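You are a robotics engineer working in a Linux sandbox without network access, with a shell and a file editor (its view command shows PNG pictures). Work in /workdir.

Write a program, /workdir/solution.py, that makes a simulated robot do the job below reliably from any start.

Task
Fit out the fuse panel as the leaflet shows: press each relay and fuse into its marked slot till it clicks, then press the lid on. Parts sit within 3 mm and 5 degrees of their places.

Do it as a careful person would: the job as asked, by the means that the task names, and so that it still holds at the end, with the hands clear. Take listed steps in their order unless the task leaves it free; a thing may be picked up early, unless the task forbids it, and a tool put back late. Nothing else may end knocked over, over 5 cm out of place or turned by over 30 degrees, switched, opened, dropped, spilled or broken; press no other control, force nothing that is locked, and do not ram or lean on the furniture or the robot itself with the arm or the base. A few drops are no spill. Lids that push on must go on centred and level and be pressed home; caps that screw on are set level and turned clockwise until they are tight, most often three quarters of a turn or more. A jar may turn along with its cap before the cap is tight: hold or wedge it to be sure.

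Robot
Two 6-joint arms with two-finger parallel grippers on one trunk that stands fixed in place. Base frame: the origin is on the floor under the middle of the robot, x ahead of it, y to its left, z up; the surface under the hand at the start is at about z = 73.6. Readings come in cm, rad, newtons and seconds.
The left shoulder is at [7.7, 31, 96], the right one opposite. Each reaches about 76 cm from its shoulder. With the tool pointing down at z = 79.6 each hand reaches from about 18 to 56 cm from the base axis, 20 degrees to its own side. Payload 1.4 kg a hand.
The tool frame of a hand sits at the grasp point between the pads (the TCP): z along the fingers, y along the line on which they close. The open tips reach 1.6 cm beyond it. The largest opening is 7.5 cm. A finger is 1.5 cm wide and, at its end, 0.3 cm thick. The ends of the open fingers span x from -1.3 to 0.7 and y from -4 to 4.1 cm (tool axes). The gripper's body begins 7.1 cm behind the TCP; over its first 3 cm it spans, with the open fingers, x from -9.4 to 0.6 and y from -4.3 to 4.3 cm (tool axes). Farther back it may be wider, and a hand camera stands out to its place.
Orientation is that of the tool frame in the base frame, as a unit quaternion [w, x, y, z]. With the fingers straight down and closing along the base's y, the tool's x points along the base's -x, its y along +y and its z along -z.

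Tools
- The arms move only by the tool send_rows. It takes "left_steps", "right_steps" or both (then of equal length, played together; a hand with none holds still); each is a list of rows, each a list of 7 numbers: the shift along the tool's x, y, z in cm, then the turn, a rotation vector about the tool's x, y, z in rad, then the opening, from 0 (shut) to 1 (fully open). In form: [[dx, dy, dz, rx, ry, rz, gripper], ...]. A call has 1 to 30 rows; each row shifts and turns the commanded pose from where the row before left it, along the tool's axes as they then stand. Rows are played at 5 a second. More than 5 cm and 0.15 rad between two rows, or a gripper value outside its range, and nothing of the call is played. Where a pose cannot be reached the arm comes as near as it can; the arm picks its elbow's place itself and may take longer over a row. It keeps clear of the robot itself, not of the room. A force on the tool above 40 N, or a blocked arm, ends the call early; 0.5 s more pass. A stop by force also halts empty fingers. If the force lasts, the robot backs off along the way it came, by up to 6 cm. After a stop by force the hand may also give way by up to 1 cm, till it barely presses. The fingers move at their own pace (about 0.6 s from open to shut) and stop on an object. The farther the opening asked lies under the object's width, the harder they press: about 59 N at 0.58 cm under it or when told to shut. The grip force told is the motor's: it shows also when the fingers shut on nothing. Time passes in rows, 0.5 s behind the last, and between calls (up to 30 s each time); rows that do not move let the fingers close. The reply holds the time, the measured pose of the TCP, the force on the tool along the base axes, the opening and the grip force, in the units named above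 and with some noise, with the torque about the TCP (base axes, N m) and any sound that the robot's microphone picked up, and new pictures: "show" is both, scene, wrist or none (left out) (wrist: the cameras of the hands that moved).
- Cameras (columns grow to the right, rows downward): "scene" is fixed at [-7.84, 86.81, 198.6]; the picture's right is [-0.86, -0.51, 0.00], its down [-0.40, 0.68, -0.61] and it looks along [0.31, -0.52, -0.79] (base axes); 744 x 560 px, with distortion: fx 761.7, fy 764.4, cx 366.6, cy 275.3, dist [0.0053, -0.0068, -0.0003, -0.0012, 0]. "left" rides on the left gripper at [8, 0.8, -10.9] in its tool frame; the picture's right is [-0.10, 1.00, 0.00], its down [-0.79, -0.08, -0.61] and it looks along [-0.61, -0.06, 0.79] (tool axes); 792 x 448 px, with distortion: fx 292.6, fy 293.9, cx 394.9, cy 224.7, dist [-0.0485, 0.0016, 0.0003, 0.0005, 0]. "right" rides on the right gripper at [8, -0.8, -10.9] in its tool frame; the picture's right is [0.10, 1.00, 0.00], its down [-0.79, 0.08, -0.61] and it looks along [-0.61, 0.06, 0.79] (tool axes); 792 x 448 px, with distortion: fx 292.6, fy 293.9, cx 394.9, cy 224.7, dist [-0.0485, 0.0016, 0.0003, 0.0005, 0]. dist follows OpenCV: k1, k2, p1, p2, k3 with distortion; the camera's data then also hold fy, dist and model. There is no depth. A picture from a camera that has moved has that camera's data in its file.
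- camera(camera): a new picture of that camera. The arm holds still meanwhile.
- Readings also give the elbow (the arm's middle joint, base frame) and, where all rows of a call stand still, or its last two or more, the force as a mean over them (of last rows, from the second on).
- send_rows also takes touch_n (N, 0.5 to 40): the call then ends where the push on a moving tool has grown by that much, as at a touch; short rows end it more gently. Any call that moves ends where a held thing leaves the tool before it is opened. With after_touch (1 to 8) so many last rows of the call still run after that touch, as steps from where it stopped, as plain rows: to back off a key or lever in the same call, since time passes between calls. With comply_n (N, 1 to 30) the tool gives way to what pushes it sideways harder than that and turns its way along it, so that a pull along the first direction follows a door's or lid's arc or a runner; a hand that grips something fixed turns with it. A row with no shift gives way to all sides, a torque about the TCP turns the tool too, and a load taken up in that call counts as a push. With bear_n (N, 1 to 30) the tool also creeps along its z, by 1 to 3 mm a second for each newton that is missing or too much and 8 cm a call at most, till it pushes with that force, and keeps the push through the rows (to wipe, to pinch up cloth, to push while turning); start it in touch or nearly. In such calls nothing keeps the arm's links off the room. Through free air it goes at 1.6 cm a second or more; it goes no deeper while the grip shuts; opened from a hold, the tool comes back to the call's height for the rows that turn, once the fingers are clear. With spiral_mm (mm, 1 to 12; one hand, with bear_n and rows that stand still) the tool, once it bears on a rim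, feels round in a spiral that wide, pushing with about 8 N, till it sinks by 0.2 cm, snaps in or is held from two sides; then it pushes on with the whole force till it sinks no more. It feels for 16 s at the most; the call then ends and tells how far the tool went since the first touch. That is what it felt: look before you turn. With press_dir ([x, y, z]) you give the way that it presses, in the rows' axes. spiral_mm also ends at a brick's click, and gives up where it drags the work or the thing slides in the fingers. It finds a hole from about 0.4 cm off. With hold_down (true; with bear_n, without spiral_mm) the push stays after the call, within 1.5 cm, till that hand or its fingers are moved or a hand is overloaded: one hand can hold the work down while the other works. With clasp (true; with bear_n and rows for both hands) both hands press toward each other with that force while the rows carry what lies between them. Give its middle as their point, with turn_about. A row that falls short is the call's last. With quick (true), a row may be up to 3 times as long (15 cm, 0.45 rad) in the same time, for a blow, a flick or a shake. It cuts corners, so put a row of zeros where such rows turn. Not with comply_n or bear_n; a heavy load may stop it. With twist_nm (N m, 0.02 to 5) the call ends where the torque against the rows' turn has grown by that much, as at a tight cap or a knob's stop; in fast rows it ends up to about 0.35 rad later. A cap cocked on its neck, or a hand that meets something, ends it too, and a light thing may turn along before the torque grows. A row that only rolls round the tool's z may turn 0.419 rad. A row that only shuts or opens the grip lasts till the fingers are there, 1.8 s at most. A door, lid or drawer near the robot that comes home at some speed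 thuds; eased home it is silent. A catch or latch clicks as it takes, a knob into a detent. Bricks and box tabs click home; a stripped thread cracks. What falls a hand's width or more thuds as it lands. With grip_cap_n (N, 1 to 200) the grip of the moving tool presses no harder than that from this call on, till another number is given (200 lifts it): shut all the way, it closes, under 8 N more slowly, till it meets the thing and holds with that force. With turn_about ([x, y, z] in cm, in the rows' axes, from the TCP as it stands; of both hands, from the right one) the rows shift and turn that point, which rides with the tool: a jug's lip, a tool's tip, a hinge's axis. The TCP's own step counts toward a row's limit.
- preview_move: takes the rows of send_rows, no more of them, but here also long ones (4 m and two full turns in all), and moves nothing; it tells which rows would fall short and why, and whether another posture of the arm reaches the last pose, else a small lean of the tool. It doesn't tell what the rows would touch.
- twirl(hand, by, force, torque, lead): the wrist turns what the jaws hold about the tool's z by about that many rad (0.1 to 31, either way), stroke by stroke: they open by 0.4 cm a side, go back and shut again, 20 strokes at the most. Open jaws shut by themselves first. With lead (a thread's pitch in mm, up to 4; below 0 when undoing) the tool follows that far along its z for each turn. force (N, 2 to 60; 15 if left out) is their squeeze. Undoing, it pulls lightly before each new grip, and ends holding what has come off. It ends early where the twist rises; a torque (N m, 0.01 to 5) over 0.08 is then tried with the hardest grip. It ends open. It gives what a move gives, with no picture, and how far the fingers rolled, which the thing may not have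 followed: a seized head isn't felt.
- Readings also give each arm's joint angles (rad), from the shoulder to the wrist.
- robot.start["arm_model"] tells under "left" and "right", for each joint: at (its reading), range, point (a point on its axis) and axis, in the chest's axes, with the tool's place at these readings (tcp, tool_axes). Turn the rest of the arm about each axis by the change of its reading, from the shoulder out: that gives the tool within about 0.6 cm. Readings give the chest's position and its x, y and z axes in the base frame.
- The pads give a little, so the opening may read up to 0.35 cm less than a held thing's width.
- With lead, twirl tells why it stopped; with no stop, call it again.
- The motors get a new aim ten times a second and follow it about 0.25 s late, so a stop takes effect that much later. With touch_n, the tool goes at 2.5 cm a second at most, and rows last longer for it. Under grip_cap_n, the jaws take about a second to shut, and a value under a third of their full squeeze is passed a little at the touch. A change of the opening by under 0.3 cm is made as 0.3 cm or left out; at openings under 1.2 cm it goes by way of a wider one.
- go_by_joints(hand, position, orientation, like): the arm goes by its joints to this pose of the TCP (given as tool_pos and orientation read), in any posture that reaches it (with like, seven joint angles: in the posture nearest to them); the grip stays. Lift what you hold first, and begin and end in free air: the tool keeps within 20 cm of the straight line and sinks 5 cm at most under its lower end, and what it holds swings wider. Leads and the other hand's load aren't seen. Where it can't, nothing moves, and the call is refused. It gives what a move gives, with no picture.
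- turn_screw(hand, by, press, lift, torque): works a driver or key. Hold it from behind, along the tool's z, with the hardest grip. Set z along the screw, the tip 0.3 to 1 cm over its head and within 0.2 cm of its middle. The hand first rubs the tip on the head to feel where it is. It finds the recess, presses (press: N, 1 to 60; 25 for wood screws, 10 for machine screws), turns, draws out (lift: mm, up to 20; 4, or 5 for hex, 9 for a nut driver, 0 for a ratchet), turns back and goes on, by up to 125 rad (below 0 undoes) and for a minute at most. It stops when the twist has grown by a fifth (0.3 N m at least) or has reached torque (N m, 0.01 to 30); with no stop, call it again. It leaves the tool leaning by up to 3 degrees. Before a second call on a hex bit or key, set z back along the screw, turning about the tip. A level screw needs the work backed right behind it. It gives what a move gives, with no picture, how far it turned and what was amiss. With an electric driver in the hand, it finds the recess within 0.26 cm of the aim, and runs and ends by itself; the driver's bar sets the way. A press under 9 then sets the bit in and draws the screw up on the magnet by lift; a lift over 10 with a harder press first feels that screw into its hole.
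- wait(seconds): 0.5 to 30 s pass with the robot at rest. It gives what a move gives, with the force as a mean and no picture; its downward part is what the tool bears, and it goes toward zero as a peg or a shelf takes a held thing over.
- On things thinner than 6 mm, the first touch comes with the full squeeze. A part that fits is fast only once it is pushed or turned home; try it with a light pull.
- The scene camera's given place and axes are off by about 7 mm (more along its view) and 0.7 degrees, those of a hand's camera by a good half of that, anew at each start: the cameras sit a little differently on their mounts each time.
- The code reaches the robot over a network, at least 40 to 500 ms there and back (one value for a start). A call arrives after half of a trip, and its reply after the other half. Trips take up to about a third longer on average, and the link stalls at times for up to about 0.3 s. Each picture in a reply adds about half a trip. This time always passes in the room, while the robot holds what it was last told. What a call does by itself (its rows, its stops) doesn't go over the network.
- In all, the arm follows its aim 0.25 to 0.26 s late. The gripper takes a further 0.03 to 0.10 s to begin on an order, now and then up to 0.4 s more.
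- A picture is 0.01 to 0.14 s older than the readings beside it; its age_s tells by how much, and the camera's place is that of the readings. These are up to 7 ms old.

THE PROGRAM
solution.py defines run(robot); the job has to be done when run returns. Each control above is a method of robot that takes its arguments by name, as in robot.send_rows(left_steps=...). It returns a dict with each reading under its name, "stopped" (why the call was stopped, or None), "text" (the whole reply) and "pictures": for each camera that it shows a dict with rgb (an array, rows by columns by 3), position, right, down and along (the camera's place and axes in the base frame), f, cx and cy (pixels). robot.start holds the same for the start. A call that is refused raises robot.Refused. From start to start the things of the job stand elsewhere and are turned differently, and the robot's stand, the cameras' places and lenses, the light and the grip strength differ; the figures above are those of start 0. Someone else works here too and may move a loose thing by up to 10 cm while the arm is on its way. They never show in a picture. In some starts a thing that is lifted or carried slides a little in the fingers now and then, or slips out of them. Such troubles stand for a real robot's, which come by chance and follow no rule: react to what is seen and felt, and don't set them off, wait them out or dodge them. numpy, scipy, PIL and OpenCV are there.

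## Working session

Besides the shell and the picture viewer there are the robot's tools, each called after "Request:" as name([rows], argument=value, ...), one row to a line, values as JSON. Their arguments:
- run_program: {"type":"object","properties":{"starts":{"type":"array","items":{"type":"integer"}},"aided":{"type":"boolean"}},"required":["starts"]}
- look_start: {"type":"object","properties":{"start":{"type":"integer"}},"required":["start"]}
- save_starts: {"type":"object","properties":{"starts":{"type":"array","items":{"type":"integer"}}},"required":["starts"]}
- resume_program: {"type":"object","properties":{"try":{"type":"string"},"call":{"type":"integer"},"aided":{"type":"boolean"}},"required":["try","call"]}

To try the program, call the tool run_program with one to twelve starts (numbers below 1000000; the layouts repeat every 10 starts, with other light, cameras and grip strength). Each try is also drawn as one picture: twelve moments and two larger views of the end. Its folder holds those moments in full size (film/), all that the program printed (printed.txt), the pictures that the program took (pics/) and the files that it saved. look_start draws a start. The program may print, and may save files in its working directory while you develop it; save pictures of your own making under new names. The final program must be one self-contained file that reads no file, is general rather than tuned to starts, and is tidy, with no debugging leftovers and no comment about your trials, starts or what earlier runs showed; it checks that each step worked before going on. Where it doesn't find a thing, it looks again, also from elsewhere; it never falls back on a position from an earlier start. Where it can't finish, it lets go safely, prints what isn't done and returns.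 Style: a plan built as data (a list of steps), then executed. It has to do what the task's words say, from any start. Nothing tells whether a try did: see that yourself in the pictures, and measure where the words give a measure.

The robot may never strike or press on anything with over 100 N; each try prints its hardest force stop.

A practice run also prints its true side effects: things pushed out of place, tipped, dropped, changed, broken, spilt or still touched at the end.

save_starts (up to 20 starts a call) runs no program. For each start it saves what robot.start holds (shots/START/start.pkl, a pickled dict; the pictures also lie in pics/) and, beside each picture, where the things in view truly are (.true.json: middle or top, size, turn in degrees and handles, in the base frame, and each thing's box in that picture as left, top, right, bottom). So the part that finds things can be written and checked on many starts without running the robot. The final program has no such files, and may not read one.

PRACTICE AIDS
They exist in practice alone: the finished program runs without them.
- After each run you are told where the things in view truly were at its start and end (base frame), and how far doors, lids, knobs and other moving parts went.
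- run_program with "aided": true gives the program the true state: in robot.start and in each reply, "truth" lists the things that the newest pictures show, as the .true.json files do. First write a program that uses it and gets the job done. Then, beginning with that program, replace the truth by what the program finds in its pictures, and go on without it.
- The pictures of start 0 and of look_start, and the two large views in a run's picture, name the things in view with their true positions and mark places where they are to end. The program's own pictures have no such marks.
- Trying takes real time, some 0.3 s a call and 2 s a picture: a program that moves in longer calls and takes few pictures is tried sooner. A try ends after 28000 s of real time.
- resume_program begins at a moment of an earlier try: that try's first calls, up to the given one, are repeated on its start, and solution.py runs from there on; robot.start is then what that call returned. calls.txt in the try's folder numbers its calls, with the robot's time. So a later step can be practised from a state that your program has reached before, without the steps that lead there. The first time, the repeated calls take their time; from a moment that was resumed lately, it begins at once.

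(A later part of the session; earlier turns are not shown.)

```bash
cd /workdir && ls && wc -l src/*
```

```text
brief.py
build.py
cache
calls.py
dev.py
drags.py
ed.py
ex7.py
ex8.py
ex9.py
lg.sh
miss.py
mont.py
old
pairs.py
pics
plan_view.py
reach.py
restock.py
runs
shots
show.py
solution.py
src
start0
stock.py
synth.py
t1.py
t2.py
t3.py
t4.py
t5.py
t6.py
t8.py
touch.py
v
   112 src/10_geometry.py
    74 src/20_things.py
   268 src/30_arm.py
    74 src/40_views.py
   153 src/50_panel.py
   129 src/60_bench.py
   156 src/70_spotting.py
    86 src/80_moving.py
   186 src/82_looking.py
   138 src/84_finding.py
   201 src/86_planning.py
   112 src/90_handling.py
   103 src/94_fitting.py
   153 src/99_run.py
   117 src/zz_dev.py
  2062 total
```

```bash
cd /workdir && cat src/10_geometry.py src/20_things.py src/30_arm.py
```

```text
"""Fits out the fuse panel: the relays, the two rows of fuses, then the lid.

Lengths are in cm, angles in rad, forces in N. A pose is a 4 x 4 matrix in the base frame.
"""
import re
from contextlib import suppress
from copy import copy
from dataclasses import dataclass
from itertools import product

import cv2
import numpy as np
from scipy.optimize import least_squares
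from scipy.spatial.transform import Rotation

# ---------------------------------------------------------------- geometry

UP = np.array([0.0, 0.0, 1.0])
CORNERS = np.array(list(product((-1.0, 1.0), repeat=3)))


class Setback(Exception):
    """A step did not work out; looking again and planning anew may help."""


def length(vectors):
    return np.linalg.norm(vectors, axis=-1)


def unit(vectors):
    return vectors / np.maximum(length(vectors), 1e-12)[..., None]


def rot(vectors):
    vectors = np.array(vectors, float)
    return Rotation.from_rotvec(vectors.reshape(-1, 3)).as_matrix().reshape(*vectors.shape, 3)


def rotvec(pose):
    return Rotation.from_matrix(pose[..., :3, :3]).as_rotvec()


def frame(axes=np.eye(3), origin=(0, 0, 0)):
    pose = np.zeros((*np.broadcast_shapes(np.shape(axes)[:-2], np.shape(origin)[:-1]), 4, 4))
    pose[..., :3, :3], pose[..., :3, 3], pose[..., 3, 3] = axes, origin, 1
    return pose


def inverse(pose):
    back = np.swapaxes(pose[..., :3, :3], -1, -2)
    return frame(back, -(back @ pose[..., :3, 3:])[..., 0])


def apply(pose, points):
    points = np.asarray(points, float)
    origin = pose[..., :3, 3] if points.ndim == 1 else pose[..., None, :3, 3]
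    return points @ np.swapaxes(pose[..., :3, :3], -1, -2) + origin


def shifted(pose, shift):
    return frame(pose[..., :3, :3], pose[..., :3, 3] + shift)


def raised(pose, height):
    return shifted(pose, np.multiply.outer(height, UP))


def nudge(pose, step):
    """The pose after a shift and a turn along its own axes."""
    return pose @ frame(rot(step[..., 3:]), step[..., :3])


def difference(pose, other):
    """The step that nudges the pose onto the other."""
    between = inverse(pose) @ other
    return np.concatenate([between[..., :3, 3], rotvec(between)], axis=-1)


def heading(angle):
    return np.stack([np.cos(angle), np.sin(angle), np.zeros_like(angle)], axis=-1)


def level_pose(yaw, origin=(0, 0, 0)):
    return frame(rot(np.multiply.outer(yaw, UP)), origin)


def tool_axes(yaw, lean):
    """Fingers down, camera on the side opposite to yaw; lean swings the tips toward yaw."""
    ahead, lean = heading(yaw), np.asarray(lean)[..., None]
    z = np.sin(lean) * ahead - np.cos(lean) * UP
    y = np.broadcast_to(np.cross(UP, ahead), z.shape)
    return np.stack([np.cross(y, z), y, z], axis=-1)


def grid(*axes):
    return np.stack(np.meshgrid(*axes, indexing="ij"), axis=-1).reshape(-1, len(axes)).astype(float)


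def blur(image, sigma):
    return cv2.GaussianBlur(np.asarray(image, np.float32), (0, 0), sigma)


def fill_hull(image, pixels, value):
    hull = cv2.convexHull(np.round(np.clip(pixels, -5000, 5000) * 16).astype(np.int32).reshape(-1, 2))
    cv2.fillConvexPoly(image, hull, value, shift=4)
    return image


def sample(image, pixels):
    flat = np.asarray(pixels, np.float32).reshape(-1, pixels.shape[-2], 2)
    values = cv2.remap(image, flat, None, cv2.INTER_LINEAR)
    return values.reshape(*pixels.shape[:-1], *image.shape[2:])
# ---------------------------------------------------------------- the things of the job


class Shape:
    """A thing made of boxes (centre, half size). The first is its body; z is up once it is fitted.

    Its rests are the poses in which it can lie on a level top, given as quarter turns about x, y and z.
    Its grip is the box by which it is held; it is lifted and lowered straight by its hover height.
    """

    def __init__(self, *boxes, rests=((0, 0, 0),), grip=0, hover=5.0):
        self.boxes, self.hover = np.array(boxes, float), hover
        self.body, self.grip, self.half = self.boxes[0], self.boxes[grip], self.boxes[0, 1]
        self.corners = self.boxes[:, :1] + CORNERS * self.boxes[:, 1:]
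        self.points = np.vstack([centre + grid(*(np.linspace(-h, h, 2 + int(h / 1.5)) for h in half))
                                 for centre, half in self.boxes])
        turned = frame(Rotation.from_euler("XYZ", np.array(rests) * np.pi / 2).as_matrix())
        self.rests = raised(turned, -apply(turned, self.points)[..., 2].min(axis=-1))


@dataclass(eq=False)
class Thing:
    """A lost thing has to be searched for; a vouched one is taken to be in its place, whatever a picture shows."""

    kind: str
    shape: Shape
    pose: np.ndarray
    seated: bool = False
    clicked: bool = False
    lost: bool = False
    vouched: bool = False
    doubts: int = 0

    @property
    def place(self):
        return self.pose[:3, 3]

    @property
    def small(self):
        return self.shape in (FUSE, RELAY)

    @property
    def rest(self):
        return np.argmax(self.shape.rests[:, 2, :3] @ self.pose[2, :3])


PITCH = 4.4
PANEL_HALF = np.array([6.6, 11.0])
PANEL_HEIGHT = 4.0
SEAT_DEPTH = 1.2
PANEL = Shape(((0, 0, -2), (6.6, 11, 2)), ((0, 0, -3.5), (6.6, 13.2, 0.5)), ((7.6, 0, -2.3), (1, 1.3, 1.3)))
FUSE = Shape(((0, 0, 0), (0.45, 1.45, 1.05)), *(((0, y, -1.65), (0.04, 0.4, 0.6)) for y in (-0.8, 0.8)),
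             rests=[(0, -1, 0)])
RELAY = Shape(((0, 0, 0), (1.4, 1.4, 1.3)), *(((x, y, -1.9), (0.04, 0.32, 0.6)) for x, y in grid([-0.8, 0.8], [-0.8, 0.8])),
              rests=[(0, -1, 1), (0, -1, 0), (0, 2, 0), (0, 0, 0)])
LID = Shape(((0, 0, 0), (7, 11.4, 2.5)), ((0, 0, 3.5), (0.8, 3, 1)), grip=1, hover=9.0)
STANDS = Shape(((0, 0, 0), (5, 10.5, 0.9))), Shape(((0, 0, 0), (2.6, 10, 0.9)))
COLOURS = {
    "FAN": (150, 150, 150), "MAIN": (225, 225, 220), "PUMP": (150, 90, 55),
    "20 A": (235, 215, 50), "30 A": (65, 185, 75), "40 A": (240, 140, 45),
    "50 A": (205, 50, 40), "60 A": (50, 110, 205),
}
LEAFLET = [["FAN", "FAN", "MAIN", "PUMP", "PUMP"],
           ["60 A", "40 A", "50 A", "40 A", "60 A"],
           ["20 A", "30 A", "30 A", "50 A", "20 A"]]


def shape_of(kind):
    return LID if kind == "lid" else RELAY if kind in LEAFLET[0] else FUSE


def slot_centre(row, column):
    """Panel axes: x to the relay row, y to the left, z up from its top."""
    return np.array([(1 - row) * PITCH, (2 - column) * PITCH, 0.0])
# ---------------------------------------------------------------- the arms

FULL_OPENING = 7.5
FINGERTIP = np.array([0, 0, 1.6])
JOINT_GAINS = np.array([80.0, 80, 80, 10, 10, 10])
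JOINT_SLACK = np.array([3, 8, 6, 6, 4, 6]) * 1e-3
JOINT_FLEX = np.array([0.7, 0.7, 0.7, 4, 3, 3]) * 1e-3
JOINT_PLAY = 0.0022
# An arm's errors, in sixes: joint offsets, camera mount, joint flex, joint play, shoulder mount.
USUAL_ERRORS = np.array([*[0] * 12, *JOINT_FLEX, *JOINT_PLAY * np.array([1, 0, 0, 1, 1, 0.5]), 0, 0, 0, 0, -0.017, 0])
ERROR_SPREAD = np.append(np.repeat([0.035, 0.4, 0.006, 0.001, 0.002, 0.001], [6, 3, 3, 3, 3, 6]),
                         [0.1, 0.2, 0.1, 0.004, 0.008, 0.001])


class Kinematics:
    """Joints: swing, shoulder, elbow, pitch, bend, roll."""

    def __init__(self, model, chest):
        self.used = [i for i, axis in enumerate(model["axis"]) if length(axis) > 0.5]
        points = apply(chest, np.array(model["point"])[self.used])
        axes = unit(np.array(model["axis"])[self.used] @ chest[:3, :3].T)
        self.home = chest @ frame(rot(rotvec(np.transpose(model["tool_axes"]))), model["tcp"])
        self.base = np.append(points[0, :2], points[1, 2])
        wrist = points[5] + axes[5] * ((points[4] - points[5]) @ axes[5])
        self.root = frame(origin=self.base)
        self.links = length(np.diff([self.base, *points[1:4], wrist], axis=0))
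        self.wrist = apply(inverse(self.home), wrist)
        self.rest = self.solve(self.home)
        self.signs = np.sign((self.chain(self.rest)[2] * axes).sum(axis=1))
        self.at = np.array(model["at"])
        self.low, self.high = np.sort([self.from_readings(end) for end in np.transpose(model["range"])], axis=0)
        self.low[2] = 0.15

    def from_readings(self, readings):
        return self.rest + (readings - self.at)[self.used] * self.signs

    def solve(self, pose):
        offset, upper, fore, neck = self.links
        pose = inverse(self.root) @ pose
        wrist = apply(pose, self.wrist)
        swing = np.arctan2(wrist[..., 1], wrist[..., 0])
        c, s = np.cos(swing)[..., None], np.sin(swing)[..., None]
        out, side = c * pose[..., 0, :3] + s * pose[..., 1, :3], c * pose[..., 1, :3] - s * pose[..., 0, :3]
        pitch = np.arctan2(out[..., 2], pose[..., 2, 2]) % (2 * np.pi)
        ahead = length(wrist[..., :2]) - offset - neck * np.sin(pitch)
        above = wrist[..., 2] - neck * np.cos(pitch)
        span = np.hypot(ahead, above)
        elbow = np.arccos(np.clip((span ** 2 - upper ** 2 - fore ** 2) / (2 * upper * fore), -1, 1))
        shoulder = np.arctan2(ahead, above) - np.arctan2(fore * np.sin(elbow), upper + fore * np.cos(elbow))
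        bend, roll = np.arcsin(np.clip(side[..., 2], -1, 1)), np.arctan2(side[..., 0], side[..., 1])
        return np.stack([swing, shoulder, elbow, pitch - shoulder - elbow, bend, roll], -1)

    def chain(self, joints):
        """The tool pose, and a point on each joint's axis with that axis."""
        up, base = self.root[:3, 2], self.root[:3, 3]
        out, side = (heading(joints[..., 0] + turn) @ self.root[:3, :3].T for turn in (0, np.pi / 2))
        points = [base + 0 * out, base + self.links[0] * out]
        for link in (1, 2, 3):
            pitch = joints[..., 1:link + 1].sum(axis=-1, keepdims=True)
            along = np.sin(pitch) * out + np.cos(pitch) * up
            points.append(points[-1] + self.links[link] * along)
        bend, roll = joints[..., 4:5], joints[..., 5:6]
        x = np.cross(side, along)
        y, z = np.cos(bend) * side - np.sin(bend) * along, np.cos(bend) * along + np.sin(bend) * side
        axes = np.stack([np.cos(roll) * x + np.sin(roll) * y, np.cos(roll) * y - np.sin(roll) * x, z], -1)
        return (frame(axes, points[-1] - axes @ self.wrist), np.stack(points + points[-1:], -2),
                np.stack([up + 0 * out, side, side, side, -x, z], -2))

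    def forward(self, joints):
        return self.chain(joints)[0]

    def margin(self, joints):
        stretch = 0.6 * (joints[..., 2] ** 2 - self.low[2] ** 2)
        return np.minimum(np.minimum(joints - self.low, self.high - joints).min(axis=-1), stretch)

    def within(self, joints, margin):
        return np.clip(joints, self.low + margin, self.high - margin)

    def jacobian(self, joints, point=(0, 0, 0)):
        tool, points, axes = self.chain(joints)
        return np.cross(axes, apply(tool, point) - points).T

    def gravity(self, joints):
        """The rough torque of the arm's weight about each joint."""
        tool, points, axes = self.chain(joints)
        middles = (points[..., 1:, :] + points[..., :-1, :]) / 2
        centres = np.concatenate([middles, apply(tool, [[-4.6, 0, -9]])], axis=-2)
        weights = np.triu(np.ones(6)) * [0, 0.118, 0.098, 0.044, 0.039, 0.059]
        levers = weights @ centres - weights.sum(axis=1)[:, None] * points
        return (np.cross(UP, levers) * axes).sum(axis=-1)


def finger_outline(opening, side):
    inner = np.array([[0.7, 0, 1.6], [-0.8, 0, 1.6], [0.6, 0, -6.5], [-9.4, 0, -5.3]])
    outer = inner + np.outer([0.3, 0.3, 2.6, 0.6], [0, 1, 0])
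    return (np.vstack([inner, outer]) + [0, opening / 2, 0]) * [1, side, 1]


def hand_balls(opening):
    """Balls (x, y, z, radius) that fill the hand; those far from the tips include some room to spare."""
    finger = np.array([[0.45, 0.1, 1.35, 0.2], [-0.55, 0.1, 1.35, 0.2], [0.4, 0.25, 0, 0.3], [-2, 0.2, 0, 0.25],
                       [0.2, 0.5, -1.8, 0.55], [-2, 0.5, -1.8, 0.5], [-4.2, 0.45, -1.9, 0.45],
                       [-0.1, 1, -4, 1], [-3.4, 0.9, -4, 0.95], [-6.3, 0.8, -4.1, 0.85],
                       [-0.4, 1.6, -6.4, 1.6], [-4.4, 1.3, -6.2, 1.3], [-8.4, 1, -6.1, 1.1]])
    finger[:, 1] += opening / 2
    body = [[x, y, -8.5, 1.9] for x in (-7.6, -4.4, -1.2) for y in (-3, 0, 3)]
    return np.vstack([finger, finger * [1, -1, 1, 1], body,
                      grid([-8.6], [-3.6, 3.6], [-7.6], [1.3]), [[-4.4, 0, -12.5, 3.6], [4, 0, -11.5, 1.5], [8.6, 0, -11.7, 2.3]]])


class Arm:
    """Moves one arm by its joints, and knows how its readings differ from the truth."""

    def __init__(self, robot, name, chest):
        start = robot.start
        self.robot, self.name = robot, name
        self.nominal = Kinematics(start["arm_model"][name], chest)
        self.nominal_mount = inverse(self.nominal.home) @ camera_pose(start["pictures"][name])
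        self.adopt(USUAL_ERRORS)
        self.joints = self.command = self.nominal.rest
        self.trail, self.clicked, self.adrift = np.zeros(6), False, False
        self.take(start)
        self.opening = min(self.width, FULL_OPENING)
        self.load = self.hold = self.imprint = None

    def adopt(self, errors):
        self.errors = errors
        self.mount = nudge(self.nominal_mount, errors[6:12])
        self.kin = copy(self.nominal)
        self.kin.root = nudge(self.nominal.root, errors[24:])
        self.kin.low, self.kin.high = self.nominal.low + errors[:6], self.nominal.high + errors[:6]
        self.kin.low[2] = max(self.kin.low[2], self.nominal.low[2])

    def take(self, reply):
        joints = self.nominal.from_readings(reply[f"{self.name}_joint angles"])
        miss = reply[f"{self.name}_tool_pos"] - self.nominal.forward(joints)[:3, 3]
        joints = joints + np.linalg.pinv(self.nominal.jacobian(joints)) @ miss
        self.trail = np.clip(self.trail + (joints - self.joints) / JOINT_PLAY, -1, 1)
        self.joints, self.reply = joints, reply
        self.width = reply[f"{self.name}_width"]
        for sound in re.findall("snap|pop", " ".join(re.findall("heard.*", reply.get("text", "")))):
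            self.clicked = sound == "snap"

    def misreading(self, joints, trail, errors):
        """What offsets, flex and play add to the joints' readings."""
        weight = self.nominal.gravity(joints + errors[:6])
        pulled = np.tanh(weight / 0.1)
        return errors[:6] + errors[12:18] * weight + errors[18:24] * (pulled - (1 - np.abs(pulled)) * trail)

    def camera(self, joints, trail, errors):
        footing = nudge(self.nominal.root, errors[24:]) @ inverse(self.nominal.root)
        tool = footing @ self.nominal.forward(joints + self.misreading(joints, trail, errors))
        return tool @ nudge(self.nominal_mount, errors[6:12])

    @property
    def posture(self):
        return self.joints + self.misreading(self.joints, self.trail, self.errors)

    @property
    def pose(self):
        return self.kin.forward(self.posture)

    def reading_at(self, posture):
        return posture - self.misreading(posture - self.errors[:6], self.trail, self.errors)

    def balls(self, postures, opening):
        """The centres and radii of balls that fill the hand and the arm."""
        tool, points, axes = self.kin.chain(postures)
        hand = hand_balls(opening)
        shares = np.array([[0.5, 0.5, 0, 0], [0.25, 0.75, 0, 0], [0, 1, 0, 0], [0, 0.7, 0.3, 0],
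                           [0, 0.35, 0.65, 0], [0, 0, 1, 0], [0, 0, 0, 1]])
        motor = points[..., 4:5, :] + 5.5 * axes[..., 4:5, :]
        centres = np.concatenate([apply(tool, hand[:, :3]), motor, shares @ points[..., 1:5, :]], axis=-2)
        return centres, np.append(hand[:, 3], [3.8, 4, 4, 5, 5, 4.5, 4.5, 4])

    def play(self, commands, **options):
        """Sends joint commands as rows, splitting those that are too long."""
        way = np.vstack([self.command, self.nominal.within(commands, 0.01)])
        poses = self.nominal.forward(way)
        splits = 1 + (length(difference(poses[:-1], poses[1:]).reshape(-1, 2, 3)) / [4.5, 0.14]).max(axis=1).astype(int)
        commands = np.vstack([np.linspace(a, b, n + 1)[1:] for a, b, n in zip(way, way[1:], splits)])
        for first in range(0, len(commands), 30):
            batch = commands[first:first + 30]
            poses = self.nominal.forward(np.vstack([self.command, batch]))
            rows = [[*step.round(6).tolist(), self.opening / FULL_OPENING] for step in difference(poses[:-1], poses[1:])]
            last = first + 30 >= len(commands)
            try:
                self.take(self.robot.send_rows(**{f"{self.name}_steps": rows}, **(options if last else {})))
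            except self.robot.Refused as refusal:
                raise Setback(f"the {self.name} arm refused a move") from refusal
            self.command = batch[-1]
            text, stopped = self.reply["text"], self.reply["stopped"]
            if stopped or "out of reach" in text:
                self.command, self.adrift = self.joints, True
                self.anchor()
                raise Setback(f"the {self.name} arm stopped: {stopped or 'out of reach'}")

    def anchor(self):
        """Rows count from a pose that is not told, drifts, and jumps at a stop. This sets it to the present command."""
        pose = self.nominal.forward(self.command)
        quaternion = np.roll(Rotation.from_matrix(pose[:3, :3]).as_quat(), 1)
        with suppress(self.robot.Refused):
            self.take(self.robot.go_by_joints(hand=self.name, position=pose[:3, 3].tolist(), orientation=quaternion.tolist(),
                                              like=list(self.reply[f"{self.name}_joint angles"])))
            self.adrift = False

    def follow(self, commands, speed=1.0, still=0, **options):
        """Runs through the commands, easing in and out."""
        corners = np.array([self.command, *commands])
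        way = np.vstack([np.linspace(a, b, 8, endpoint=False) for a, b in zip(corners, corners[1:])] + [corners[-1]])
        poses = self.nominal.forward(way)
        steps = difference(poses[:-1], poses[1:])
        rows = np.max([length(steps[:, :3]) / 3.8, length(steps[:, 3:]) / 0.135,
                       np.abs(np.diff(way, axis=0)).max(axis=1) / 0.16], axis=0) / speed
        done = np.append(0, np.cumsum(rows + 1e-9))
        count = int(np.ceil(done[-1] + min(2.6, 3.2 * np.sqrt(done[-1]))))
        pace = np.minimum(np.minimum(np.arange(count) + 1, np.arange(count)[::-1] + 0.3), 3)
        marks = np.cumsum(pace) / pace.sum() * done[-1]
        timed = np.transpose([np.interp(marks, done, joint) for joint in way.T])
        self.play([*timed, *[corners[-1]] * still], **options)

    def aim(self, pose):
        return self.reading_at(self.kin.solve(pose))

    def slide(self, pose, speed=0.5, **options):
        """Goes straight to a near pose, leading each joint by its slack."""
        here = self.pose
        commands = self.aim(nudge(here, np.outer(np.linspace(0.25, 1, 4), difference(here, pose))))
        way = np.clip((commands[-1] - self.joints) / 0.002, -1, 1)
        resting = np.clip(self.command - self.joints, -0.6 * JOINT_SLACK, 0.6 * JOINT_SLACK)
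        self.follow(commands + JOINT_SLACK * way + (1 - np.abs(way)) * resting, speed, **options)

    def strain(self, posture, force, point):
        """The torques that a push at a point of the tool takes, and how far the readings run ahead under them."""
        torque, weight = self.kin.jacobian(posture, point).T @ force / 100, self.nominal.gravity(posture)
        return torque, JOINT_FLEX * torque + JOINT_PLAY * (np.tanh(weight / 0.1) - np.tanh((weight - torque) / 0.1))

    def pushing(self, pose, force, point=FINGERTIP):
        """The command under which the soft joints, at that pose, push with that force."""
        posture = self.kin.solve(pose)
        torque, ahead = self.strain(posture, force, point)
        return self.reading_at(posture) + ahead + torque / JOINT_GAINS

    def pose_under(self, force, point=FINGERTIP):
        return self.kin.forward(self.posture - self.strain(self.posture, force, point)[1])

    def ramp(self, *legs, **options):
        """Goes evenly through (command, rows) legs."""
        commands = [self.command]
        for command, rows in legs:
            commands += list(np.linspace(commands[-1], command, rows + 1)[1:])
        self.play(commands[1:], **options)

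    def stroke(self, poses, force, point=FINGERTIP):
        """Bears on something with that force and moves along the poses, one to a row."""
        postures = self.kin.solve(poses)
        leads = JOINT_SLACK * np.clip(np.diff(postures, axis=0, prepend=postures[:1]) / 0.0015, -1, 1)
        commands = np.array([self.pushing(pose, force, point) for pose in poses])
        self.ramp((commands[0], 3), *((command, 1) for command in (commands + leads)[1:]), (commands[-1], 2))

    def set_opening(self, opening, **options):
        self.opening = float(min(opening, FULL_OPENING))
        self.play([self.command], **options)

    def look(self):
        if self.name not in self.reply["pictures"]:
            self.play([self.command], show="wrist")
        return View(self.reply["pictures"][self.name], self)
```

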